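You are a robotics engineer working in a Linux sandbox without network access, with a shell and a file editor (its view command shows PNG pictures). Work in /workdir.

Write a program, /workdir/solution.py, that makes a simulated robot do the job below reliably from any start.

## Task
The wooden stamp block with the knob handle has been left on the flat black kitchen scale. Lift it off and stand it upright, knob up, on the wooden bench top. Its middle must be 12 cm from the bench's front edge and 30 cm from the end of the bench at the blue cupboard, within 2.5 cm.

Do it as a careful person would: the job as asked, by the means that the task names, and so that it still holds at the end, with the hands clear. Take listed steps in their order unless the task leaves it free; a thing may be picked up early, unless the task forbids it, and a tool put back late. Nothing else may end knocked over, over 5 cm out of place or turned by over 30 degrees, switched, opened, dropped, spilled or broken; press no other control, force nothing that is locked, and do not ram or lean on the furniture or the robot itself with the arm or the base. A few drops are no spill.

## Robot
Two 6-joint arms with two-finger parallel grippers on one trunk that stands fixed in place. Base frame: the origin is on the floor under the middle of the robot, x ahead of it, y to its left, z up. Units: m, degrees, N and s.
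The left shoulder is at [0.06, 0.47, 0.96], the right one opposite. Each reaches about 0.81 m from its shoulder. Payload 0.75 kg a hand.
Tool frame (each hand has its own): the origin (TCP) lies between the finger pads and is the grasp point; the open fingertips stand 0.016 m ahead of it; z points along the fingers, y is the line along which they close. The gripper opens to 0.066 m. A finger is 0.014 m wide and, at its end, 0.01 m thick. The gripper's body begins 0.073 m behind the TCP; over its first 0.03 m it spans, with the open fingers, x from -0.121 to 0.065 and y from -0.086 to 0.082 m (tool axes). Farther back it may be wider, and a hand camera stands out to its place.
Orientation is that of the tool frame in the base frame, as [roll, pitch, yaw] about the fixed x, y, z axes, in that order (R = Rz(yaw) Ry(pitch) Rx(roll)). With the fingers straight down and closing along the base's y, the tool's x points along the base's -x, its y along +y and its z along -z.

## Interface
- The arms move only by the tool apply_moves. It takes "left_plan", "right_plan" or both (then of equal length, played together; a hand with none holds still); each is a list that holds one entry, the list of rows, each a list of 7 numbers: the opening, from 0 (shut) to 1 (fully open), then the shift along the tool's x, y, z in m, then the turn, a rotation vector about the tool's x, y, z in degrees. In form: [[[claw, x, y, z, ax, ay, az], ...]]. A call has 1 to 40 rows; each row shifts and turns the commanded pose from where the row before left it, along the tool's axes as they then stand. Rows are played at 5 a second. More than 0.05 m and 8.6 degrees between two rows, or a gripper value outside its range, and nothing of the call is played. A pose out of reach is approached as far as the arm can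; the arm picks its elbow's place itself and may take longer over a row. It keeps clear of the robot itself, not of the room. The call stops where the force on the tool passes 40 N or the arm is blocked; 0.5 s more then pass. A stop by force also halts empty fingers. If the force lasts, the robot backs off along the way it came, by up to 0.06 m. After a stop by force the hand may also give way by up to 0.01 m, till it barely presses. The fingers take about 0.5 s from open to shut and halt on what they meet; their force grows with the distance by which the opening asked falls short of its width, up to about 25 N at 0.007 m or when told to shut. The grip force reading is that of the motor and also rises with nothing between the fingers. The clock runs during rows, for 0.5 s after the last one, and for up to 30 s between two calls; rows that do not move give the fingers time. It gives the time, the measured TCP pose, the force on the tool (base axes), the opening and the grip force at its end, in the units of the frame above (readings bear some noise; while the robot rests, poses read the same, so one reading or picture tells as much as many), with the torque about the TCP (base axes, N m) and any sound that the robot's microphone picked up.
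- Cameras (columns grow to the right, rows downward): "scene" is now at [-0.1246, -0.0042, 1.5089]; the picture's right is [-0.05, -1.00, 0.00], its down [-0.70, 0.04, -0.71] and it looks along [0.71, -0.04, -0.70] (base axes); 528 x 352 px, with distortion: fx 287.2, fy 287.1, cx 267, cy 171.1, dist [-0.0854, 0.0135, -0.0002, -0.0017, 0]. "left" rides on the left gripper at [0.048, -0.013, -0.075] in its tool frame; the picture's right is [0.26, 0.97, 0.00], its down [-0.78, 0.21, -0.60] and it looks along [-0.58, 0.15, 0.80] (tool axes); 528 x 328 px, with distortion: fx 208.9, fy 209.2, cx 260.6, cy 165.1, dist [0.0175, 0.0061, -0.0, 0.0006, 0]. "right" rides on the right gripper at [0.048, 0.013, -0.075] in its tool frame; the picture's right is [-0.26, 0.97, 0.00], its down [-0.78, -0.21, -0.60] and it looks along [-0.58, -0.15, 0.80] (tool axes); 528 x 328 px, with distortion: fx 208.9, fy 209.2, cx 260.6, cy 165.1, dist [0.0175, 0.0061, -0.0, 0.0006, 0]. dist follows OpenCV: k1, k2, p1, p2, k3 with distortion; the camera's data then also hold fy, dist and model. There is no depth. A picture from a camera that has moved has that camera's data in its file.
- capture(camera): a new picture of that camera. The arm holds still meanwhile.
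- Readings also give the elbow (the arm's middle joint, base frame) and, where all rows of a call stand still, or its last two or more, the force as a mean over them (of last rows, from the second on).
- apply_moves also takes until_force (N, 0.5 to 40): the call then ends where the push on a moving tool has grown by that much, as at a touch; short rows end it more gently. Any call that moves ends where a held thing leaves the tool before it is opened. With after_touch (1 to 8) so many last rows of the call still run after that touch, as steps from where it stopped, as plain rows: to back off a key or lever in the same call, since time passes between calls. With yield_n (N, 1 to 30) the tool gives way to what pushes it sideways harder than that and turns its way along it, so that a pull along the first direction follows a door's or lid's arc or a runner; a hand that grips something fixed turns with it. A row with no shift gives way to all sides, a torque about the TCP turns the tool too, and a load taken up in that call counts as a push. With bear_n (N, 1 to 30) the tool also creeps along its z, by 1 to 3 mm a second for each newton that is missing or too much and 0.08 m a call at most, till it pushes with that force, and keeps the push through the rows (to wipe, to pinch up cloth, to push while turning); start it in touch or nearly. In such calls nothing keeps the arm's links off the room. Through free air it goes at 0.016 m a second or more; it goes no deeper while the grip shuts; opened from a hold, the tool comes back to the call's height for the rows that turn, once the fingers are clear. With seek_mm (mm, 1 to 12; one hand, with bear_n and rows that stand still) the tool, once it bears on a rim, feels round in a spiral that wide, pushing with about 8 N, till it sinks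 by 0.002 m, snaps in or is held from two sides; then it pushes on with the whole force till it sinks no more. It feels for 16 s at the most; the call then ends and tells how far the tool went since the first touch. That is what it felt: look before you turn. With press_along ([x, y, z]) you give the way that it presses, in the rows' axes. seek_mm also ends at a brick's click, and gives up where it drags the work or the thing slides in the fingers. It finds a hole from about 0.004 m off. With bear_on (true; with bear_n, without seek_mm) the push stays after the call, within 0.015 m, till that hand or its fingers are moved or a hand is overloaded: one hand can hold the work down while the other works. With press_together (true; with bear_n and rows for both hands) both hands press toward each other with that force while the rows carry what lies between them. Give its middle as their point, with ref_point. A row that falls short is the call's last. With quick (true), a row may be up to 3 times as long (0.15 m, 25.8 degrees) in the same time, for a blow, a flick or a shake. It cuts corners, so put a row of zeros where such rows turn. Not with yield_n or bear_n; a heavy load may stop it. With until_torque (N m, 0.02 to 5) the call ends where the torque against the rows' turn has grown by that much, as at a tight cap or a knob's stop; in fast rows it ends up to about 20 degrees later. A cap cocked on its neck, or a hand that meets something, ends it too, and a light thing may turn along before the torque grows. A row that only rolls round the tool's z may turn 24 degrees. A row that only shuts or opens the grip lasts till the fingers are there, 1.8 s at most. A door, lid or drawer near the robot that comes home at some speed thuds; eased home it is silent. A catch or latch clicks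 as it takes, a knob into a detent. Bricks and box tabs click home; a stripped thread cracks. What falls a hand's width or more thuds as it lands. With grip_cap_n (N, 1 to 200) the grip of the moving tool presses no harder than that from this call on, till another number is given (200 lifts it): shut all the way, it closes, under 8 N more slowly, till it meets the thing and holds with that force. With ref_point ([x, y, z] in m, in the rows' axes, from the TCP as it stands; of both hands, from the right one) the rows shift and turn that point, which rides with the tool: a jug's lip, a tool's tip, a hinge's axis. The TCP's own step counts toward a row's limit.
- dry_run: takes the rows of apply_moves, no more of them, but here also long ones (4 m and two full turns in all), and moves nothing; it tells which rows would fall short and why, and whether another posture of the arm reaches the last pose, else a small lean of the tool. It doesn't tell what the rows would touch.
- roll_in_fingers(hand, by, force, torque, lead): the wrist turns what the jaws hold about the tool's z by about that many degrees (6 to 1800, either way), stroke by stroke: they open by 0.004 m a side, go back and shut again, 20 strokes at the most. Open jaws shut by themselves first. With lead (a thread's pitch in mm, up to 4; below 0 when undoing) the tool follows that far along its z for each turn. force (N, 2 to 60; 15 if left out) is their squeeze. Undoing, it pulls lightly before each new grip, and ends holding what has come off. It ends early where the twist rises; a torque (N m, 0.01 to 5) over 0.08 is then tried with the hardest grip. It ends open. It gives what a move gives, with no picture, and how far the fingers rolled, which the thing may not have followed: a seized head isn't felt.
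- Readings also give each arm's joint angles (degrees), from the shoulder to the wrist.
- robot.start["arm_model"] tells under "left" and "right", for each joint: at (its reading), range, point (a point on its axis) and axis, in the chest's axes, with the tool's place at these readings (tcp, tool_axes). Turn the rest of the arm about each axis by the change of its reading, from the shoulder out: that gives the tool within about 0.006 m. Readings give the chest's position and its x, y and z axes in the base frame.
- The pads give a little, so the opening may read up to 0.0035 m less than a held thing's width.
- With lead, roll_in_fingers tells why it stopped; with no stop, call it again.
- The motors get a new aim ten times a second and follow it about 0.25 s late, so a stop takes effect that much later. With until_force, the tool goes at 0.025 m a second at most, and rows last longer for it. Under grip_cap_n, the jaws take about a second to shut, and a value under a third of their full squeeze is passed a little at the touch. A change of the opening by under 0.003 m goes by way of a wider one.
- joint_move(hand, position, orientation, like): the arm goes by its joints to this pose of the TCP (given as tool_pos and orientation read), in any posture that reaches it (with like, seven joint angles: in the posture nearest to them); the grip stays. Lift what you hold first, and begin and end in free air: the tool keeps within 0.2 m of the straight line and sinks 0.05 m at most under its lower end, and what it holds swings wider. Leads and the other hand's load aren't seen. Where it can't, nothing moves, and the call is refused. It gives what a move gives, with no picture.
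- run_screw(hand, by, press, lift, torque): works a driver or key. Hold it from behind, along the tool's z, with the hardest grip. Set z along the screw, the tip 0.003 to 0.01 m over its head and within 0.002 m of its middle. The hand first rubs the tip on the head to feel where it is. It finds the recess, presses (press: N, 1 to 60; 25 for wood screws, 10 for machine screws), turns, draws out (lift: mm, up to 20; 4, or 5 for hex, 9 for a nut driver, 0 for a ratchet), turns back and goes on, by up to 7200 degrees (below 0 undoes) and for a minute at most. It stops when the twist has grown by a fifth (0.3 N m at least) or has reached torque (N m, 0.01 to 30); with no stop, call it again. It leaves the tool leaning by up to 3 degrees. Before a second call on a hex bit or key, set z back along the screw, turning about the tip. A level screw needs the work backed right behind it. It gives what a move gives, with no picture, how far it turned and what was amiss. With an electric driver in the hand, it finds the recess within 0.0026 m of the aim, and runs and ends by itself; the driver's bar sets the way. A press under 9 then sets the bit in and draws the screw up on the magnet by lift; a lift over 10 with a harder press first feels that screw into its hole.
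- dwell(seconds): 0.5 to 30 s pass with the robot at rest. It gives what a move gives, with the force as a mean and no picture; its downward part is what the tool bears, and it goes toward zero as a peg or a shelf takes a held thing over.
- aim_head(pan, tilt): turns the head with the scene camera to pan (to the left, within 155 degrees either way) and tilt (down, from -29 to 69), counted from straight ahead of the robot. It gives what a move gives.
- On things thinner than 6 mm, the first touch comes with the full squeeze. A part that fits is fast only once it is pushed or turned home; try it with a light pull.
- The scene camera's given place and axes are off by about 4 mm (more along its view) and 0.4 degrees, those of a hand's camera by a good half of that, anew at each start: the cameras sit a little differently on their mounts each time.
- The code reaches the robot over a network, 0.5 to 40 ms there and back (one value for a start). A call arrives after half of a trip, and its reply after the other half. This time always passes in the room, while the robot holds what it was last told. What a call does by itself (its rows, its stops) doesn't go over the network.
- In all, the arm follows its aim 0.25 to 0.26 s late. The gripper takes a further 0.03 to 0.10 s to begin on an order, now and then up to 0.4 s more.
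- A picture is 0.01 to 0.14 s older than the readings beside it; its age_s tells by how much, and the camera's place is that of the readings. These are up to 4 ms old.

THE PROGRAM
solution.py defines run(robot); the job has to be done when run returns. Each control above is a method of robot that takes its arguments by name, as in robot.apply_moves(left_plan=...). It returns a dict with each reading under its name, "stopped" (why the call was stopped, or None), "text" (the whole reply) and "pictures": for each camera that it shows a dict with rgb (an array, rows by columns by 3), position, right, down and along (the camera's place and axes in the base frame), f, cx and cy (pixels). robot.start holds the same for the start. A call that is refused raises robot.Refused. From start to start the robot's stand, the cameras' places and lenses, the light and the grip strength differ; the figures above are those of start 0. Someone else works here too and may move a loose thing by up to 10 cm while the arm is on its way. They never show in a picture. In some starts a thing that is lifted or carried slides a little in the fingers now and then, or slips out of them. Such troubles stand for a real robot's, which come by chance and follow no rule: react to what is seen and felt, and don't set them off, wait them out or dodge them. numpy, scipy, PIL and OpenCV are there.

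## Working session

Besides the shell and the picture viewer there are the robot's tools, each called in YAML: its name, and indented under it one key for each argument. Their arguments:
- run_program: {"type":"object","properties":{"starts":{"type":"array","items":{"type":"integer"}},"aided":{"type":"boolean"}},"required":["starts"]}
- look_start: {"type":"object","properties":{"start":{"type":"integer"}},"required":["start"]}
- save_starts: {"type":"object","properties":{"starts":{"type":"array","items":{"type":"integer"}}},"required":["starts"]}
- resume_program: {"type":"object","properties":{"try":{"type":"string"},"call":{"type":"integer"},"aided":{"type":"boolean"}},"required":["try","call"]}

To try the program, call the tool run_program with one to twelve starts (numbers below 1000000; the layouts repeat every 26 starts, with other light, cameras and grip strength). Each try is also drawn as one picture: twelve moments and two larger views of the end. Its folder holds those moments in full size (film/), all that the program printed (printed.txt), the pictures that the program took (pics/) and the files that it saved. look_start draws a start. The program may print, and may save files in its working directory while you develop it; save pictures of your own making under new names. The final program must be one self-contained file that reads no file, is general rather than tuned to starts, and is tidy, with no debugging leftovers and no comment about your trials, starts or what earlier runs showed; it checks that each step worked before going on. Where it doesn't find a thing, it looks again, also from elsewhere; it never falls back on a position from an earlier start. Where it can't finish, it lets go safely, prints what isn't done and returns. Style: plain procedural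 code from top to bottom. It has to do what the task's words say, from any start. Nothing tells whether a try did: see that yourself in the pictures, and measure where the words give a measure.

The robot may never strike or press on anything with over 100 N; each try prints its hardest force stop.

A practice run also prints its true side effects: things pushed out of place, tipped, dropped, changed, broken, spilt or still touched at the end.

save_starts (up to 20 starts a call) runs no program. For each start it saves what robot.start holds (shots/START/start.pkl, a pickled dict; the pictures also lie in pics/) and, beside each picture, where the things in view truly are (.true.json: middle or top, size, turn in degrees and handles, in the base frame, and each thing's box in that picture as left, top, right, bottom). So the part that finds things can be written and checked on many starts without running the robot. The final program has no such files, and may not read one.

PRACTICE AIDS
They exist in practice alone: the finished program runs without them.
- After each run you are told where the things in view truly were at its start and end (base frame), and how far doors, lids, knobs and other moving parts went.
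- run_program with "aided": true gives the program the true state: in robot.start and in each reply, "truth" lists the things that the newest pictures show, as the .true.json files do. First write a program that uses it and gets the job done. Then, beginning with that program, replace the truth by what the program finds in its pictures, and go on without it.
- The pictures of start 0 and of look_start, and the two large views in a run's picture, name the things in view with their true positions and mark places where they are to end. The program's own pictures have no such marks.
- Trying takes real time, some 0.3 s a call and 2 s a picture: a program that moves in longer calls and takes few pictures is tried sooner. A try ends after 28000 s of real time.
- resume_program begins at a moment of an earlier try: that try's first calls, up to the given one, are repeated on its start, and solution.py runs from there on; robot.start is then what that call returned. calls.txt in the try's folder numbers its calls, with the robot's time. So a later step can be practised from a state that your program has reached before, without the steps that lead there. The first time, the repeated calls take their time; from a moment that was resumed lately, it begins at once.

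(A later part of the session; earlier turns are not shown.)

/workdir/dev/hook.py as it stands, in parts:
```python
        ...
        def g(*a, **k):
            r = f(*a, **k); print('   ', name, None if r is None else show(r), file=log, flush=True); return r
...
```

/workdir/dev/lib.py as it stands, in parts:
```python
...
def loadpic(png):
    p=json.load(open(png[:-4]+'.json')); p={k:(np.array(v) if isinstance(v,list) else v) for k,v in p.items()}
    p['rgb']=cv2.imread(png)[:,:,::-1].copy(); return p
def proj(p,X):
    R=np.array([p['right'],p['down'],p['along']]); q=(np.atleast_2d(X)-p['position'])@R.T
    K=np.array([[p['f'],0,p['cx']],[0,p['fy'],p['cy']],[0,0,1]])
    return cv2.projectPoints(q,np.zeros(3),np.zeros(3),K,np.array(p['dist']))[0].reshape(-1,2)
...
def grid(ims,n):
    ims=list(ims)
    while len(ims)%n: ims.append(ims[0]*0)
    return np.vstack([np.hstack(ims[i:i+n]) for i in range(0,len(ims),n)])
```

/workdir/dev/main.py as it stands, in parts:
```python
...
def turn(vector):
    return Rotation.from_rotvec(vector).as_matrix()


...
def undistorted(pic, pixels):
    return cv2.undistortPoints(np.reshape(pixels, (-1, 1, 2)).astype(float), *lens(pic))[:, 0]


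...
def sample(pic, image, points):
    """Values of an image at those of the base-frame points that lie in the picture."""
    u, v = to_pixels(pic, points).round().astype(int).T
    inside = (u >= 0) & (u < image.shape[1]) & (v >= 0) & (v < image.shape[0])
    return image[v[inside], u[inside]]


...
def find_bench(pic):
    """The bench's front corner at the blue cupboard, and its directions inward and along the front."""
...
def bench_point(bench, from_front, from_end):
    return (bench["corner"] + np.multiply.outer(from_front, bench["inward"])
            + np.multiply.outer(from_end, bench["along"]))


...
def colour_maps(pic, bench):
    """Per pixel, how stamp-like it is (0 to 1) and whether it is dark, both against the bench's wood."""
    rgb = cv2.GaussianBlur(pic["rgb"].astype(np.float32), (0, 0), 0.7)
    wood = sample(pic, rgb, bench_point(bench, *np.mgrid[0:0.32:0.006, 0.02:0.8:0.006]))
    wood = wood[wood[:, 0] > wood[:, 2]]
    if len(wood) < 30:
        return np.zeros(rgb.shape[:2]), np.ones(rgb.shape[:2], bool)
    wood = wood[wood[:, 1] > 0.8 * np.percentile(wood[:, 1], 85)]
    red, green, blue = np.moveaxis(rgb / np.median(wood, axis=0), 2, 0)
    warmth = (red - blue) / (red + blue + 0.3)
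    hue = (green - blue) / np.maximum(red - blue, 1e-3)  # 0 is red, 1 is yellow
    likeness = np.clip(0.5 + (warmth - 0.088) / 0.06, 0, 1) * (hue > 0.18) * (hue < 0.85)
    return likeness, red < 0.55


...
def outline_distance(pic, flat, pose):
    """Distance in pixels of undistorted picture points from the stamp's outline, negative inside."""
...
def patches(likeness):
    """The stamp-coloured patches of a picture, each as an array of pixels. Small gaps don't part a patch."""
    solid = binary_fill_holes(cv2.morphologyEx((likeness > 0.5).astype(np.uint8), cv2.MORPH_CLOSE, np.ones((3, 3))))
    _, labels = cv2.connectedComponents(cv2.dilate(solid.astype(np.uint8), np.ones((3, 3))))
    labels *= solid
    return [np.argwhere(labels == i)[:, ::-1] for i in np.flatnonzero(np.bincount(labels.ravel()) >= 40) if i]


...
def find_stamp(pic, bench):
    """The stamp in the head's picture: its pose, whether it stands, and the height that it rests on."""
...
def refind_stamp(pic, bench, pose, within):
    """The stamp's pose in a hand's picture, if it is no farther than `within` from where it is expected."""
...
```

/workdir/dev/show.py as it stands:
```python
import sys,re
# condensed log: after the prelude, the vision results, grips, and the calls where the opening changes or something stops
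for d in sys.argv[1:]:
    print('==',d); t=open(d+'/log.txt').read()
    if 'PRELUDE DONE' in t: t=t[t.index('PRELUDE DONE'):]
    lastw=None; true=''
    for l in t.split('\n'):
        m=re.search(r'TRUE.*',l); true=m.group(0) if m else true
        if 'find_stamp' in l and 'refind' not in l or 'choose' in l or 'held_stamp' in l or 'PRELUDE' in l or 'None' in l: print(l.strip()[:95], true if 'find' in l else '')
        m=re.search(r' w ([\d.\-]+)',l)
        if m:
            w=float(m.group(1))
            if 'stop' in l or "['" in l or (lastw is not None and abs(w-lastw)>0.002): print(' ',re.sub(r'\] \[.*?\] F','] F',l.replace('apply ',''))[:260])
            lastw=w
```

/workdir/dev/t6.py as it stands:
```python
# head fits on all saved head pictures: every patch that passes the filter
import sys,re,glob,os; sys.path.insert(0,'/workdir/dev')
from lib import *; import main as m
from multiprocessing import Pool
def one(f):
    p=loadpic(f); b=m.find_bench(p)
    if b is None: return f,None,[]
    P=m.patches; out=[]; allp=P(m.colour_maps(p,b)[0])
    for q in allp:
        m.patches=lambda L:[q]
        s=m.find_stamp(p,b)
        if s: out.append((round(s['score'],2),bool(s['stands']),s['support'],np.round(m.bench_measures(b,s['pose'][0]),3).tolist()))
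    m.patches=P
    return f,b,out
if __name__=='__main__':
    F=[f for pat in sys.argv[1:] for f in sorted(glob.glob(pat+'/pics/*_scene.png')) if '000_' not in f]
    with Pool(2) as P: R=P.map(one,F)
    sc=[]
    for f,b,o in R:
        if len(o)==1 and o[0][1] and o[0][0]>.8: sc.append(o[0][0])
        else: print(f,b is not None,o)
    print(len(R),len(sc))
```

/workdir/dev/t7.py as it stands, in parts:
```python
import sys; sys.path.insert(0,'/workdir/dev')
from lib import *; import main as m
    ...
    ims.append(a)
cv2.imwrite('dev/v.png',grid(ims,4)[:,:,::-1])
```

run_program:
  starts: [1,4,5,6,7,30]
  aided: true

```text
start 1: the program ran to its end; ended at 99 s after 78 calls; force stops 0; side effects: none; picture: runs/011_start1/film.png
truly, at the start (base frame, m): rubber stamp middle [0.512, 0.2, 0.957], turned 0.0 degrees; packing bench top top [0.669, 0.4, 0.9], turned -90.0 degrees; kitchen scale tare button middle [0.408, 0.145, 0.919], slid to -0.0 (shut 0.0, open 0.002); kitchen scale middle [0.494, 0.2, 0.909], turned -90.0 degrees; lot card middle [0.434, 0.43, 0.901], turned -90.0 degrees; lot card middle [0.444, 0.58, 0.901], turned -86.0 degrees; large sizing ring middle [0.71, 0.136, 0.949], turned 0.0 degrees; right packing bench drawer middle [0.542, 0.071, 0.778], slid to 0.0 (shut 0.0, open 0.415); marker pen middle [0.724, 0.3, 0.909], turned -82.0 degrees; ink pad middle [0.634, 0.54, 0.908], turned 0.0 degrees
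truly, at the end (base frame, m): rubber stamp middle [0.465, -0.045, 0.939], turned -125.0 degrees; packing bench top top [0.669, 0.4, 0.9], turned -90.0 degrees; lot card middle [0.434, 0.43, 0.901], turned -90.0 degrees; lot card middle [0.444, 0.58, 0.901], turned -86.0 degrees; kitchen scale middle [0.494, 0.2, 0.909], turned -90.0 degrees; ink pad middle [0.634, 0.54, 0.908], turned 0.0 degrees
truly, parts that move: kitchen scale tare button slides from 0 (shut) to 2 (open) mm: -0 at the start, -0 to -0 on the way, -0 at the end; right packing bench drawer slides from 0 (shut) to 415 (open) mm: 0 at the start, 0 to 0 on the way, 0 at the end
Done: the stamp stands 12.0 cm from the front edge and 30.2 cm from the end at the cupboard.

start 4: the program ran to its end; ended at 142 s after 109 calls; force stops 0; side effects: none; picture: runs/011_start4/film.png
truly, at the start (base frame, m): rubber stamp middle [0.512, 0.2, 0.957], turned 0.0 degrees; packing bench top top [0.669, 0.4, 0.9], turned -90.0 degrees; kitchen scale tare button middle [0.408, 0.145, 0.919], slid to -0.0 (shut 0.0, open 0.002); kitchen scale middle [0.494, 0.2, 0.909], turned -90.0 degrees; lot card middle [0.434, 0.43, 0.901], turned -90.0 degrees; lot card middle [0.444, 0.58, 0.901], turned -86.0 degrees; large sizing ring middle [0.71, 0.136, 0.949], turned 0.0 degrees; right packing bench drawer middle [0.542, 0.071, 0.778], slid to 0.0 (shut 0.0, open 0.415); marker pen middle [0.724, 0.3, 0.909], turned -82.0 degrees; ink pad middle [0.634, 0.54, 0.908], turned 0.0 degrees; small onion middle [0.707, -0.094, 0.938], turned 0.0 degrees
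truly, at the end (base frame, m): rubber stamp middle [0.469, -0.045, 0.939], turned 55.0 degrees; packing bench top top [0.669, 0.4, 0.9], turned -90.0 degrees; lot card middle [0.434, 0.43, 0.901], turned -90.0 degrees; lot card middle [0.444, 0.58, 0.901], turned -86.0 degrees; kitchen scale middle [0.494, 0.2, 0.909], turned -90.0 degrees; ink pad middle [0.634, 0.54, 0.908], turned 0.0 degrees
truly, parts that move: kitchen scale tare button slides from 0 (shut) to 2 (open) mm: -0 at the start, -0 to -0 on the way, -0 at the end; right packing bench drawer slides from 0 (shut) to 415 (open) mm: 0 at the start, 0 to 0 on the way, 0 at the end
Attempt 1: the stamp was not where the hand came to take it.
Done: the stamp stands 11.9 cm from the front edge and 30.1 cm from the end at the cupboard.

start 5: the program ran to its end; ended at 90 s after 73 calls; force stops 0; side effects: none; picture: runs/011_start5/film.png
truly, at the start (base frame, m): rubber stamp middle [0.462, 0.2, 0.957], turned 0.0 degrees; packing bench top top [0.619, 0.4, 0.9], turned -90.0 degrees; kitchen scale tare button middle [0.358, 0.145, 0.919], slid to -0.0 (shut 0.0, open 0.002); kitchen scale middle [0.444, 0.2, 0.909], turned -90.0 degrees; lot card middle [0.384, 0.43, 0.901], turned -90.0 degrees; right packing bench drawer middle [0.492, 0.071, 0.778], slid to 0.0 (shut 0.0, open 0.415); large sizing ring middle [0.66, 0.136, 0.949], turned 0.0 degrees; small onion middle [0.657, -0.094, 0.938], turned 0.0 degrees; onion middle [0.666, -0.024, 0.941], turned 0.0 degrees; onion middle [0.664, -0.191, 0.939], turned 0.0 degrees
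truly, at the end (base frame, m): rubber stamp middle [0.418, -0.049, 0.939], turned -124.0 degrees; packing bench top top [0.619, 0.4, 0.9], turned -90.0 degrees; lot card middle [0.384, 0.43, 0.901], turned -90.0 degrees; lot card middle [0.394, 0.58, 0.901], turned -86.0 degrees; kitchen scale middle [0.444, 0.2, 0.909], turned -90.0 degrees; kitchen scale tare button middle [0.358, 0.145, 0.919], slid to -0.0 (shut 0.0, open 0.002); ink pad middle [0.584, 0.54, 0.908], turned 0.0 degrees
truly, parts that move: kitchen scale tare button slides from 0 (shut) to 2 (open) mm: -0 at the start, -0 to -0 on the way, -0 at the end; right packing bench drawer slides from 0 (shut) to 415 (open) mm: 0 at the start, 0 to 0 on the way, 0 at the end
Done: the stamp stands 12.2 cm from the front edge and 29.7 cm from the end at the cupboard.

start 6: the program ran to its end; ended at 59 s after 53 calls; force stops 0; side effects: none; picture: runs/011_start6/film.png
truly, at the start (base frame, m): rubber stamp middle [0.462, 0.15, 0.957], turned 0.0 degrees; packing bench top top [0.619, 0.35, 0.9], turned -90.0 degrees; kitchen scale tare button middle [0.358, 0.095, 0.919], slid to -0.0 (shut 0.0, open 0.002); kitchen scale middle [0.444, 0.15, 0.909], turned -90.0 degrees; lot card middle [0.384, 0.38, 0.901], turned -90.0 degrees; right packing bench drawer middle [0.492, 0.021, 0.778], slid to 0.0 (shut 0.0, open 0.415); large sizing ring middle [0.66, 0.086, 0.949], turned 0.0 degrees; small onion middle [0.657, -0.144, 0.938], turned 0.0 degrees; onion middle [0.666, -0.074, 0.941], turned 0.0 degrees; lot card middle [0.394, 0.53, 0.901], turned -86.0 degrees; marker pen middle [0.674, 0.25, 0.909], turned -82.0 degrees; onion middle [0.664, -0.241, 0.939],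 turned 0.0 degrees
truly, at the end (base frame, m): rubber stamp middle [0.422, -0.092, 0.939], turned -2.0 degrees; packing bench top top [0.619, 0.35, 0.9], turned -90.0 degrees; lot card middle [0.384, 0.38, 0.901], turned -90.0 degrees; lot card middle [0.394, 0.53, 0.901], turned -86.0 degrees; ink pad middle [0.584, 0.49, 0.908], turned 0.0 degrees; kitchen scale middle [0.444, 0.15, 0.909], turned -90.0 degrees
truly, parts that move: kitchen scale tare button slides from 0 (shut) to 2 (open) mm: -0 at the start, -0 to -0 on the way, -0 at the end; right packing bench drawer slides from 0 (shut) to 415 (open) mm: 0 at the start, 0 to 0 on the way, 0 at the end
Done: the stamp stands 12.1 cm from the front edge and 30.4 cm from the end at the cupboard.

start 7: the program ran to its end; ended at 87 s after 70 calls; force stops 0; side effects: none; picture: runs/011_start7/film.png
truly, at the start (base frame, m): rubber stamp middle [0.512, 0.2, 0.957], turned 0.0 degrees; packing bench top top [0.669, 0.4, 0.9], turned -90.0 degrees; kitchen scale tare button middle [0.408, 0.145, 0.919], slid to -0.0 (shut 0.0, open 0.002); kitchen scale middle [0.494, 0.2, 0.909], turned -90.0 degrees; lot card middle [0.434, 0.43, 0.901], turned -90.0 degrees; large sizing ring middle [0.71, 0.136, 0.949], turned 0.0 degrees; right packing bench drawer middle [0.542, 0.071, 0.778], slid to 0.0 (shut 0.0, open 0.415); lot card middle [0.444, 0.58, 0.901], turned -86.0 degrees; marker pen middle [0.724, 0.3, 0.909], turned -82.0 degrees; ink pad middle [0.634, 0.54, 0.908], turned 0.0 degrees
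truly, at the end (base frame, m): rubber stamp middle [0.461, -0.051, 0.939], turned -126.0 degrees; packing bench top top [0.669, 0.4, 0.9], turned -90.0 degrees; lot card middle [0.434, 0.43, 0.901], turned -90.0 degrees; lot card middle [0.444, 0.58, 0.901], turned -86.0 degrees; kitchen scale middle [0.494, 0.2, 0.909], turned -90.0 degrees; ink pad middle [0.634, 0.54, 0.908], turned 0.0 degrees
truly, parts that move: kitchen scale tare button slides from 0 (shut) to 2 (open) mm: -0 at the start, -0 to -0 on the way, -0 at the end; right packing bench drawer slides from 0 (shut) to 415 (open) mm: 0 at the start, 0 to 0 on the way, 0 at the end
Done: the stamp stands 11.7 cm from the front edge and 29.7 cm from the end at the cupboard.

start 30: the program ran to its end; ended at 124 s after 97 calls; force stops 0; side effects: none; picture: runs/011_start30/film.png
truly, at the start (base frame, m): rubber stamp middle [0.512, 0.2, 0.957], turned 0.0 degrees; packing bench top top [0.669, 0.4, 0.9], turned -90.0 degrees; lot card middle [0.444, 0.58, 0.901], turned -86.0 degrees; kitchen scale middle [0.494, 0.2, 0.909], turned -90.0 degrees; microfibre cloth middle [0.535, 0.969, 0.903]; lot card middle [0.434, 0.43, 0.901], turned -90.0 degrees; right packing bench drawer middle [0.542, 0.071, 0.778], slid to 0.0 (shut 0.0, open 0.415); left packing bench drawer middle [0.542, 0.729, 0.778], slid to 0.0 (shut 0.0, open 0.415); small onion middle [0.707, -0.094, 0.938], turned 0.0 degrees
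truly, at the end (base frame, m): rubber stamp middle [0.463, -0.044, 0.939], turned -124.0 degrees; packing bench top top [0.669, 0.4, 0.9], turned -90.0 degrees; lot card middle [0.434, 0.43, 0.901], turned -90.0 degrees; lot card middle [0.444, 0.58, 0.901], turned -86.0 degrees; kitchen scale middle [0.494, 0.2, 0.909], turned -90.0 degrees; ink pad middle [0.634, 0.54, 0.908], turned 0.0 degrees
truly, parts that move: right packing bench drawer slides from 0 (shut) to 415 (open) mm: 0 at the start, 0 to 0 on the way, 0 at the end; left packing bench drawer slides from 0 (shut) to 415 (open) mm: 0 at the start, 0 to 0 on the way, 0 at the end; kitchen scale tare button slides from 0 (shut) to 2 (open) mm: -0 at the start, -0 to -0 on the way, -0 at the end
Attempt 2: the stamp was not where the hand came to take it.
Attempt 3: the stamp was not where the hand came to take it.
Done: the stamp stands 12.0 cm from the front edge and 30.4 cm from the end at the cupboard.
```

```bash
cd /workdir && python dev/show.py runs/011_start{4,30} | grep -v held_stamp | cut -c1-150; python dev/show.py runs/011_start{1,5,7} | grep -E "==|PREL|choose|None" | cut -c1-100;  sed -n '/PRELUDE/,$p' runs/011_start30/log.txt | grep -B9 "refind_stamp None" | cut -c1-170 | grep -v capture
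```

```text
== runs/011_start4
PRELUDE DONE 0.75 -1 2.670975481685595 
find_stamp [0.4659 0.0432 0.915 ] axis [ 1. 57.] yaw 179 stands False on 0.900 score 0.62 TRUE [0.468, 0.043, 0.916] yaw 1.0 tilt 89
choose_grips left [-91.  42.   0.] [-33.  46. 180.] 
refind_stamp None TRUE [0.396, 0.07, 0.916] yaw -2.0 tilt 89
find_stamp None TRUE [0.396, 0.07, 0.916] yaw -2.0 tilt 89
find_stamp [0.3949 0.069  0.915 ] axis [-3. 57.] yaw -177 stands False on 0.900 score 0.63 TRUE [0.396, 0.07, 0.916] yaw -2.0 tilt 89
choose_grips left [-87.  42.   0.] [-33.  46. 180.] 
  44 l 57.1 [0.3989, 0.0638, 0.9195] F [-12.6, 10.8, -0.3] w 0.0297    TRUE [0.398, 0.069, 0.916] yaw -3.0 tilt 89
  59 l 76.8 [0.4359, -0.0286, 0.9417] F [-4.4, 5.6, -1.4] w 0.0661    TRUE [0.44, -0.033, 0.916] yaw -98.0 tilt 89
find_stamp [ 0.4419 -0.0323  0.915 ] axis [-57.   7.] yaw -97 stands False on 0.900 score 0.91 TRUE [0.44, -0.033, 0.916] yaw -98.0 tilt 89
choose_grips left [-7. 42.  0.] [-33.  46. 180.] 
  72 l 95.3 [0.4433, -0.037, 0.9212] F [-8.4, 12.9, 0.2] w 0.0294    TRUE [0.44, -0.036, 0.916] yaw -95.0 tilt 89
  80 l 108.8 [0.4349, -0.0229, 0.9593] F [-4.9, 9.7, -2.0] w 0.0654    TRUE [0.437, -0.024, 0.961] yaw 58.0 tilt 0
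find_stamp [ 0.4346 -0.023   0.961 ] axis [0. 0.] yaw 58 stands True on 0.900 score 0.89 TRUE [0.437, -0.024, 0.961] yaw 58.0 tilt 0
choose_grips right [50. 35.  0.] [46. 35.  0.] 
  93 r 127.0 [0.4399, -0.022, 0.9502] F [-3.3, -3.4, 3.0] w 0.0302    TRUE [0.437, -0.023, 0.961] yaw 58.0 tilt 0
  105 r 136.4 [0.4704, -0.0456, 0.9485] F [0.2, 1.1, 4.8] w 0.0657    TRUE [0.469, -0.045, 0.961] yaw 55.0 tilt 0
find_stamp [ 0.4649 -0.0434  0.961 ] axis [0. 0.] yaw 54 stands True on 0.900 score 0.93 TRUE [0.469, -0.045, 0.961] yaw 55.0 tilt 0
== runs/011_start30
PRELUDE DONE 0.95 -1 4.03004712382204 
find_stamp [ 0.4764 -0.0249  0.915 ] axis [-9. 57.] yaw -171 stands False on 0.900 score 0.67 TRUE [0.469, -0.022, 0.916] yaw 12.0 tilt 89
choose_grips left [-81.  42.   0.] [-33.  46. 180.] 
  34 l 44.3 [0.4676, -0.0235, 0.9238] F [-15.0, 14.4, -0.3] w 0.0292    TRUE [0.467, -0.024, 0.916] yaw 14.0 tilt 89
  43 l 60.0 [0.4324, -0.0259, 0.9662] F [2.8, -6.5, 1.3] w 0.0661    TRUE [0.435, -0.033, 0.961] yaw -123.0 tilt 0
find_stamp [ 0.4464 -0.0381  0.961 ] axis [0. 0.] yaw 46 stands True on 0.900 score 0.79 TRUE [0.435, -0.033, 0.961] yaw -123.0 tilt 0
choose_grips right [48. 35.  0.] [45. 35.  0.] 
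refind_stamp None TRUE [0.435, -0.033, 0.961] yaw -123.0 tilt 0
find_stamp [ 0.4462 -0.0382  0.961 ] axis [0. 0.] yaw 46 stands True on 0.900 score 0.78 TRUE [0.435, -0.033, 0.961] yaw -123.0 tilt 0
choose_grips right [48. 35.  0.] [45. 35.  0.] 
refind_stamp None TRUE [0.435, -0.033, 0.961] yaw -123.0 tilt 0
find_stamp [ 0.4463 -0.0382  0.961 ] axis [0. 0.] yaw 46 stands True on 0.900 score 0.78 TRUE [0.435, -0.033, 0.961] yaw -123.0 tilt 0
choose_grips right [48. 35.  0.] [45. 35.  0.] 
  80 r 108.8 [0.437, -0.0317, 0.9489] F [-9.9, -13.5, -0.5] w 0.0297    TRUE [0.435, -0.031, 0.961] yaw -122.0 tilt 1
  93 r 119.1 [0.4645, -0.0471, 0.9526] F [-10.7, -11.4, -1.3] w 0.0658    TRUE [0.463, -0.044, 0.961] yaw -124.0 tilt 0
find_stamp [ 0.4747 -0.0489  0.961 ] axis [0. 0.] yaw 43 stands True on 0.900 score 0.78 TRUE [0.463, -0.044, 0.961] yaw -124.0 tilt 0
== runs/011_start1
PRELUDE DONE 0.75 -1 -17.778319572946128 
find_stamp None TRUE [0.486, 0.037, 0.916] yaw -12.0 tilt 89
find_stamp None TRUE [0.486, 0.037, 0.916] yaw -12.0 tilt 89
choose_grips left [-99.  42.   0.] [-32.  46. 180.] 
choose_grips right [49. 35.  0.] [46. 35.  0.] 
== runs/011_start5
PRELUDE DONE 0.95 -1 -1.85235368304021 
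choose_grips left [-86.  42.   0.] [-36.  46. 180.] 
choose_grips left [-57.  35.   0.] [-55.  35.   0.] 
== runs/011_start7
PRELUDE DONE 0.95 -1 -4.142308763173023 
choose_grips left [-85.  42.   0.] [-33.  46. 180.] 
choose_grips right [49. 35.  0.] [46. 35.  0.] 
    refind_stamp [ 0.4331 -0.0317  0.96  ] axis [ 1. -1.] yaw 57
50 apply r 73.4 [0.4119, -0.0549, 0.9945] [-179.8, 33.8, -131.9] F [-8.9, -12.2, -1.6] w 0.0658    TRUE [0.435, -0.033, 0.961] yaw -123.0 tilt 0
    refind_stamp [ 0.4314 -0.0331  0.9588] axis [ 0. -1.] yaw 56
52 apply r 75.0 [0.4253, -0.038, 0.9662] [-179.8, 33.7, -131.8] F [-9.9, -12.8, -0.5] w 0.0658    TRUE [0.435, -0.033, 0.961] yaw -123.0 tilt 0
    refind_stamp [ 0.4327 -0.0335  0.9578] axis [1. 0.] yaw 55
54 apply r 76.2 [0.4316, -0.0298, 0.949] [-179.8, 33.7, -131.8] F [-10.7, -11.4, -0.6] w 0.0658    TRUE [0.435, -0.033, 0.961] yaw -123.0 tilt 0
    refind_stamp None
--
    refind_stamp [ 0.4347 -0.029   0.958 ] axis [ 2. -1.] yaw 57
62 apply r 88.6 [0.4105, -0.0517, 0.9905] [-179.8, 33.5, -131.7] F [-8.1, -12.3, -1.3] w 0.0658    TRUE [0.435, -0.033, 0.961] yaw -123.0 tilt 0
    refind_stamp [ 0.4319 -0.0333  0.9588] axis [ 1. -1.] yaw 56
64 apply r 90.0 [0.4254, -0.0373, 0.9668] [-179.8, 33.5, -131.6] F [-11.5, -12.5, -0.9] w 0.0658    TRUE [0.435, -0.033, 0.961] yaw -123.0 tilt 0
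    refind_stamp [ 0.4327 -0.0335  0.9577] axis [ 1. -0.] yaw 55
66 apply r 91.2 [0.4336, -0.0313, 0.9489] [-179.9, 33.4, -131.7] F [-11.5, -11.0, 0.4] w 0.0658    TRUE [0.435, -0.033, 0.961] yaw -123.0 tilt 0
    refind_stamp None
```

```bash
cd /workdir && sed -n '/PRELUDE/,$p' runs/011_start4/log.txt | grep -E "^(4[4-9]|5[0-9]) (apply|joint)" | sed -e 's/apply //' | cut -c1-150; cat > dev/t8.py <<'E'
import sys,glob; sys.path.insert(0,'/workdir/dev')
from lib import *; import main as m
d='runs/011_start30'; F=sorted(glob.glob(d+'/pics/*right.png'))[1:]; S=sorted(glob.glob(d+'/pics/*scene.png'))
b=m.find_bench(loadpic(S[3])); ims=[]
for f in F[2:4]:
    p=loadpic(f); L,D=m.colour_maps(p,b); im=p['rgb'].copy()
    for q in m.patches(L):
        M=np.zeros(L.shape,np.uint8); M[q[:,1],q[:,0]]=1
        c,_=cv2.findContours(M,cv2.RETR_LIST,cv2.CHAIN_APPROX_NONE); cv2.drawContours(im,c,-1,(0,255,0),1)
    for X in proj(p,m.bench_point(b,*np.mgrid[0:0.32:0.012,0.02:0.8:0.012]).reshape(-1,3)):
        if abs(X).max()<600: cv2.circle(im,tuple(int(x) for x in X),0,(255,0,0))
    ims.append(im)
cv2.imwrite('dev/v.png',grid(ims,2)[:,:,::-1])
E
python dev/t8.py
```

```text
44 l 57.1 [0.3989, 0.0638, 0.9195] [-179.1, 41.0, 93.3] F [-12.6, 10.8, -0.3] w 0.0297    TRUE [0.398, 0.069, 0.916] yaw -3.0 tilt 89
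45 l 58.7 [0.3986, 0.0626, 0.9453] [-177.1, 39.6, 94.5] F [-3.1, 1.6, -9.6] w 0.0297    TRUE [0.397, 0.068, 0.941] yaw -3.0 tilt 88
46 l 66.3 [0.4333, -0.0248, 0.9861] [-179.9, -44.8, -32.2] F [-10.6, 20.5, -4.7] w 0.0305    TRUE [0.442, -0.029, 0.983] yaw -97.0 tilt 57
47 l 67.4 [0.4362, -0.0283, 0.977] [-179.7, -45.4, -32.4] F [2.5, -3.8, 6.4] w 0.0305    TRUE [0.445, -0.033, 0.974] yaw -97.0 tilt 57
48 l 68.1 [0.4361, -0.0287, 0.9728] [-179.7, -45.4, -32.4] F [3.6, -4.0, 6.4] w 0.0305    TRUE [0.444, -0.033, 0.97] yaw -97.0 tilt 57
49 l 68.9 [0.4354, -0.0285, 0.9695] [-179.8, -45.4, -32.4] F [2.6, -5.4, 6.3] w 0.0305    TRUE [0.444, -0.033, 0.967] yaw -97.0 tilt 57
50 l 69.6 [0.4353, -0.0288, 0.9653] [-179.8, -45.4, -32.5] F [2.1, -4.9, 7.6] w 0.0305    TRUE [0.443, -0.033, 0.962] yaw -97.0 tilt 57
51 l 70.3 [0.435, -0.0289, 0.9607] [-179.7, -45.4, -32.6] F [2.1, -5.1, 5.7] w 0.0305    TRUE [0.443, -0.034, 0.958] yaw -97.0 tilt 57
52 l 71.1 [0.4348, -0.0285, 0.9565] [-179.8, -45.5, -32.6] F [2.6, -4.2, 6.6] w 0.0305    TRUE [0.443, -0.033, 0.954] yaw -97.0 tilt 57
53 l 71.8 [0.4353, -0.0281, 0.9533] [-179.7, -45.5, -32.6] F [2.7, -5.3, 6.6] w 0.0305    TRUE [0.443, -0.033, 0.951] yaw -97.0 tilt 57
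54 l 72.5 [0.4353, -0.0285, 0.9499] [-179.8, -45.5, -32.5] F [1.3, -3.2, 5.3] w 0.0305    TRUE [0.444, -0.033, 0.947] yaw -97.0 tilt 57
55 l 73.3 [0.4357, -0.0291, 0.948] [-179.9, -45.8, -32.6] F [2.6, -5.1, 7.2] w 0.0304    TRUE [0.444, -0.034, 0.945] yaw -97.0 tilt 59
56 l 74.0 [0.4359, -0.0285, 0.943] [-179.8, -45.7, -32.6] F [0.8, -4.5, 7.0] w 0.03    TRUE [0.444, -0.033, 0.94] yaw -97.0 tilt 63
57 l 74.8 [0.4363, -0.0286, 0.9422] [-179.5, -46.1, -33.1] F [1.7, -5.4, 8.8] w 0.0297    TRUE [0.445, -0.033, 0.939] yaw -97.0 tilt 63
58 l 75.5 [0.4362, -0.0286, 0.9419] [-179.2, -46.0, -33.5] F [-2.5, 3.9, 3.2] w 0.0297    TRUE [0.445, -0.033, 0.939] yaw -97.0 tilt 64
59 l 76.8 [0.4359, -0.0286, 0.9417] [-179.1, -45.8, -33.7] F [-4.4, 5.6, -1.4] w 0.0661    TRUE [0.44, -0.033, 0.916] yaw -98.0 tilt 89
```

View /workdir/dev/v.png

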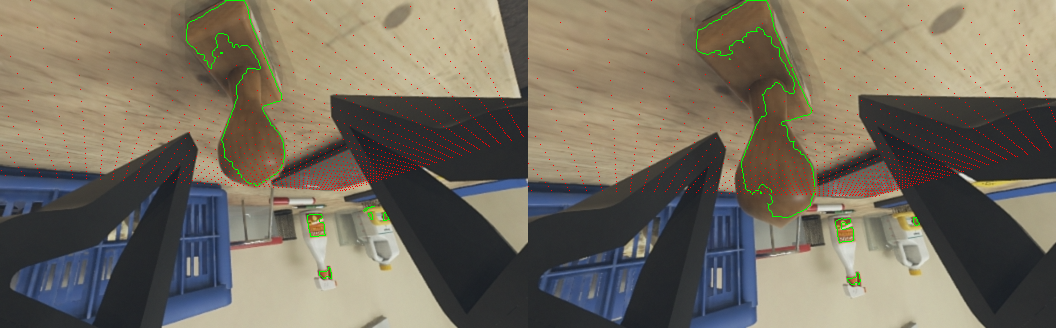

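```bash
cd /workdir && cat > dev/t9.py <<'E'
# colour statistics inside and around the fitted outline, from all hand pictures before the grip
import sys,re,glob,pickle,os; sys.path.insert(0,'/workdir/dev')
from lib import *; import main as m
def cases(d):
    pics=sorted(glob.glob(d+'/pics/*.png'))[3:]; out=[]; i=-1; last=None; true=None
    for l in open(d+'/log.txt').read().split('\n'):
        if ' capture ' in l:
            i+=1
            if 'scene' in l: sc=pics[i]; last=None
        r=re.match(r'\s+refind_stamp (?:None|\[(.*?)\] axis \[(.*?)\] yaw (\S+))',l)
        if not r: continue
        if r.group(1):
            ax=np.radians(np.array(r.group(2).split(),float)); yaw=np.radians(float(r.group(3)))
            if np.linalg.norm(ax)<.3:
                z=np.r_[ax,np.sqrt(1-ax@ax)]; R=Ro.align_vectors([z],[[0,0,1]])[0].as_matrix()@m.turn(yaw*m.UP)
            else: R=m.turn(yaw*m.UP)@m.turn([np.pi/2,0,0])
            new=(np.array(r.group(1).split(),float),R); out.append((sc,pics[i],new,last or new)); last=new
        elif last and last[1][2,2]>.9: out.append((sc,pics[i],last,last))
    return out
def all_cases(): return [c for d in sorted(glob.glob('runs/0*')) if os.path.exists(d+'/log.txt') and d[5:8]>='006' for c in cases(d)]
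if __name__=='__main__':
    I=[];O=[];B={}
    for sc,f,pose,_ in all_cases():
        if pose[1][2,2]<.9: continue
        if sc not in B: B[sc]=m.find_bench(loadpic(sc))
        p=loadpic(f); rgb=cv2.GaussianBlur(p['rgb'].astype(np.float32),(0,0),.7)
        wood=m.sample(p,rgb,m.bench_point(B[sc],*np.mgrid[0:0.32:0.006,0.02:0.8:0.006])); wood=wood[wood[:,0]>wood[:,2]]; wood=wood[wood[:,1]>0.8*np.percentile(wood[:,1],85)]
        n=rgb/np.median(wood,0); g=np.mgrid[0:528:3,0:328:3].reshape(2,-1).T; dd=m.outline_distance(p,m.undistorted(p,g),pose); v=n[g[:,1],g[:,0]]
        a=v[dd<-3]; b=v[(dd>5)&(dd<30)]; r=np.random.default_rng(0)
        I.append(a[r.integers(len(a),size=300)]); O.append(b[r.integers(len(b),size=600)])
    I=np.vstack(I);O=np.vstack(O); pickle.dump((I,O),open('dev/col.pkl','wb'))
    im=np.zeros((400,640,3))
    for A,c in ((I,2),(O,1)):
        s=A[:,0]+A[:,2]; H=np.histogram2d(-(A[:,0]-A[:,2]),s,[400//2,640//2],[[-.6,.2],[0,2.56]])[0]; im[...,c]=cv2.resize(np.log1p(H)/np.log(60),(640,400),interpolation=cv2.INTER_NEAREST)
    im=(np.clip(im,0,1)*255).astype(np.uint8)
    P=lambda s,d:(int(s*250),int((.6-d)*500))
    cv2.line(im,P(0,.088*.3),P(2.5,.088*2.8),(255,255,255)); cv2.line(im,P(0,0),P(2.5,0),(255,100,0))
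    for s in (.5,1,1.5,2): cv2.line(im,P(s,-.2),P(s,.6),(90,60,60))
    for d_ in (.1,.2,.3): cv2.line(im,P(0,d_),P(2.56,d_),(90,60,60))
    cv2.imwrite('dev/v.png',im)
E
OMP_NUM_THREADS=1 python dev/t9.py
```

```text
(no output)
```

View /workdir/dev/v.png

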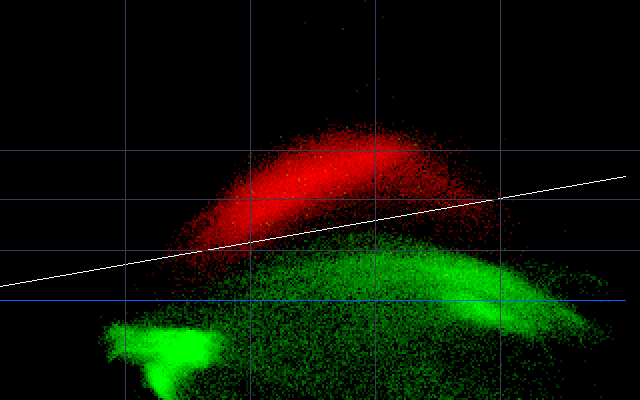

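```bash
cd /workdir && cp dev/main.py dev/main_keep.py && cat > dev/t10.py <<'E'
import sys; sys.path.insert(0,'/workdir/dev')
from t9 import *
from multiprocessing import Pool
def one(c):
    sc,f,pose,prev=c; b=m.find_bench(loadpic(sc)); S=[]; F=m.fit_stamp
    def g(*a,**k): r=F(*a,**k); S.append(r[0]); return r
    m.fit_stamp=g; r=m.refind_stamp(loadpic(f),b,prev,0.02); m.fit_stamp=F
    return f,pose[1][2,2]>.9,max(S+[0]),None if r is None else np.linalg.norm(r[0]-pose[0])
if __name__=='__main__':
    with Pool(2) as P: R=P.map(one,all_cases())
    for st in (True,False):
        s=np.array([r[2] for r in R if r[1]==st]); e=np.array([r[3] for r in R if r[1]==st and r[3] is not None])
        print('stands',st,len(s),'none',len(s)-len(e),'lowest',np.sort(s)[:8].round(2),'median',np.median(s).round(3),'shift max',np.sort(e)[-4:].round(4))
E
export OMP_NUM_THREADS=1; python dev/t10.py; python - <<'E'
p='dev/main.py'; s=open(p).read()
s=s.replace('''    warmth = (red - blue) / (red + blue + 0.3)
''','''    warmer = red - blue - np.interp(red + blue, (0.65, 1.25, 2.5), (0.02, 0.136, 0.246))  # less is asked in shade
''')
s=s.replace("np.clip(0.5 + (warmth - 0.088) / 0.06, 0, 1)","np.clip(0.5 + warmer / (0.06 * (red + blue + 0.3)), 0, 1)")
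open(p,'w').write(s)
E
python dev/t10.py; python dev/t5.py | head -1; python dev/t6.py 'runs/00[6-9]*' 'runs/01*' | sed -e 's/np.float64//g' | grep -v "True, (0.918)"
```

```text
stands True 212 none 2 lowest [0.6  0.63 0.66 0.75 0.76 0.77 0.8  0.83] median 0.974 shift max [0.0004 0.0005 0.0006 0.0022]
stands False 42 none 0 lowest [0.85 0.85 0.86 0.86 0.88 0.9  0.9  0.91] median 0.94 shift max [0.0004 0.0006 0.0008 0.0023]
stands True 212 none 0 lowest [0.79 0.8  0.82 0.82 0.84 0.84 0.86 0.89] median 0.974 shift max [0.004  0.0042 0.0043 0.0049]
stands False 42 none 0 lowest [0.89 0.89 0.9  0.9  0.91 0.91 0.91 0.91] median 0.932 shift max [0.0053 0.0058 0.0062 0.0066]
55 none 0 mean [-1.6  0.8 -0.1  0.2 -0.5] sd [1.7 2.1 1.9 1.8 2.4] tilt max [ 4.3  4.3  5.   5.8 15.1]
runs/008_start28/pics/004_scene.png True [((0.8), False, (0.918), [0.14, 0.535])]
runs/010_start0/pics/029_scene.png True [((0.78), False, (0.9), [0.143, 0.39])]
runs/010_start0/pics/039_scene.png True [((0.81), False, (0.9), [0.094, 0.352])]
runs/010_start0/pics/075_scene.png True [((0.81), False, (0.9), [0.107, 0.354])]
runs/010_start1/pics/029_scene.png True [((0.61), False, (0.918), [0.168, 0.575])]
runs/010_start1/pics/031_scene.png True [((0.61), False, (0.918), [0.168, 0.575])]
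runs/010_start1/pics/033_scene.png True []
runs/010_start1/pics/035_scene.png True []
runs/010_start1/pics/037_scene.png True []
runs/010_start1/pics/039_scene.png True []
runs/010_start3/pics/029_scene.png True [((0.75), False, (0.9), [0.153, 0.386])]
runs/011_start1/pics/029_scene.png True []
runs/011_start1/pics/031_scene.png True []
runs/011_start1/pics/033_scene.png True [((0.61), False, (0.9), [0.136, 0.385])]
runs/011_start30/pics/029_scene.png True [((0.66), False, (0.9), [0.122, 0.328])]
runs/011_start30/pics/056_scene.png True [((0.79), True, (0.9), [0.092, 0.314])]
runs/011_start30/pics/070_scene.png True [((0.78), True, (0.9), [0.092, 0.314])]
runs/011_start30/pics/084_scene.png True [((0.78), True, (0.9), [0.092, 0.314])]
runs/011_start30/pics/114_scene.png True [((0.78), True, (0.9), [0.12, 0.304])]
runs/011_start4/pics/029_scene.png True [((0.63), False, (0.9), [0.119, 0.388])]
runs/011_start4/pics/039_scene.png True []
runs/011_start4/pics/041_scene.png True [((0.63), False, (0.9), [0.047, 0.415])]
runs/011_start4/pics/075_scene.png True [((0.9), False, (0.9), [0.096, 0.312])]
runs/011_start5/pics/029_scene.png True [((0.64), False, (0.9), [0.114, 0.332])]
runs/011_start7/pics/029_scene.png True [((0.64), False, (0.9), [0.117, 0.338])]
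111 80
```

```bash
cd /workdir && cat > dev/t11.py <<'E'
import sys,re,glob,os; sys.path.insert(0,'/workdir/dev')
from lib import *; import main as m
from multiprocessing import Pool
def one(f):
    p=loadpic(f); b=m.find_bench(p)
    if b is None: return None
    S=[]; F=m.fit_stamp
    def g(*a,**k): r=F(*a,**k); S.append(r[0]); return r
    m.fit_stamp=g; s=m.find_stamp(p,b); m.fit_stamp=F
    if len(S)<20: return None
    S=np.array(S).reshape(-1,20); S=S[S.max(1).argmax()]
    return f,S[:4].max(),S[4:12].max(),S[12:].max()
if __name__=='__main__':
    F=[f for pat in sys.argv[1:] for f in sorted(glob.glob(pat+'/pics/*_scene.png')) if '000_' not in f or 'shots' in f]
    with Pool(2) as P: R=[r for r in P.map(one,F) if r]
    R.sort(key=lambda r:r[1]-max(r[2:]))
    for r in R:
        if r[1]-max(r[2:])<.04: print(r[0][5:].replace('pics/','').replace('_scene.png',''),*np.round(r[1:],2))
    print(len(R),'lowest standing',np.sort([r[1] for r in R if r[1]-max(r[2:])>-.04])[:6].round(2))
E
OMP_NUM_THREADS=1 python dev/t11.py 'runs/00[5-9]*' 'runs/01*' 'shots/*'
```

```text
010_start0/039 0.4 0.81 0.72
010_start0/075 0.4 0.81 0.7
010_start0/029 0.42 0.78 0.77
010_start3/029 0.43 0.75 0.73
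011_start4/075 0.59 0.9 0.77
011_start4/041 0.44 0.63 0.5
011_start1/033 0.43 0.61 0.58
011_start1/031 0.43 0.59 0.58
010_start1/031 0.46 0.57 0.61
011_start30/029 0.52 0.66 0.63
011_start1/029 0.45 0.59 0.58
010_start1/037 0.46 0.55 0.59
011_start4/029 0.5 0.63 0.59
010_start1/033 0.48 0.57 0.6
010_start1/039 0.48 0.56 0.59
010_start1/035 0.47 0.54 0.58
010_start1/029 0.5 0.58 0.61
011_start5/029 0.53 0.64 0.63
011_start7/029 0.55 0.64 0.63
008_start28/004 0.77 0.53 0.8
/0/000 0.78 0.54 0.81
005_start10/005 0.82 0.54 0.85
011_start4/004 0.81 0.52 0.83
/16/000 0.83 0.51 0.86
007_start16/004 0.81 0.54 0.83
005_start4/005 0.81 0.54 0.83
008_start27/004 0.8 0.55 0.82
/21/000 0.79 0.54 0.8
007_start26/004 0.86 0.54 0.88
008_start36/004 0.81 0.51 0.83
009_start28/044 0.81 0.55 0.82
008_start32/004 0.78 0.55 0.8
/24/000 0.78 0.54 0.79
009_start14/004 0.85 0.55 0.86
009_start0/004 0.83 0.54 0.84
/3/000 0.82 0.53 0.83
/11/000 0.8 0.56 0.81
005_start11/005 0.81 0.53 0.81
/8/000 0.72 0.51 0.72
005_start7/005 0.84 0.52 0.83
/19/000 0.83 0.53 0.83
/23/000 0.78 0.52 0.78
/13/000 0.82 0.53 0.82
/22/000 0.83 0.55 0.82
/7/000 0.82 0.53 0.81
008_start30/004 0.71 0.51 0.7
011_start30/004 0.71 0.51 0.7
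008_start34/004 0.83 0.54 0.82
007_start25/004 0.83 0.54 0.82
005_start1/005 0.85 0.56 0.84
007_start21/004 0.85 0.53 0.84
008_start33/004 0.81 0.53 0.8
008_start35/004 0.84 0.53 0.82
/4/000 0.86 0.53 0.84
005_start8/005 0.83 0.54 0.81
011_start7/004 0.88 0.5 0.86
010_start0/004 0.85 0.53 0.83
007_start20/004 0.82 0.54 0.8
009_start28/024 0.78 0.54 0.77
007_start19/004 0.84 0.54 0.82
005_start3/005 0.83 0.56 0.8
/15/000 0.85 0.52 0.83
/12/000 0.83 0.52 0.81
/1/000 0.86 0.55 0.84
007_start15/004 0.87 0.53 0.85
010_start3/004 0.84 0.5 0.81
/14/000 0.85 0.53 0.82
005_start12/005 0.85 0.53 0.82
/9/000 0.86 0.54 0.83
008_start29/004 0.87 0.53 0.84
/2/000 0.85 0.54 0.82
009_start1/004 0.86 0.56 0.82
011_start1/004 0.86 0.56 0.82
007_start23/004 0.82 0.51 0.79
007_start17/004 0.83 0.55 0.8
/17/000 0.85 0.55 0.81
007_start24/004 0.82 0.54 0.78
007_start18/004 0.85 0.55 0.81
006_start13/004 0.86 0.53 0.82
/18/000 0.88 0.56 0.84
160 lowest standing [0.71 0.71 0.72 0.77 0.78 0.78]
```

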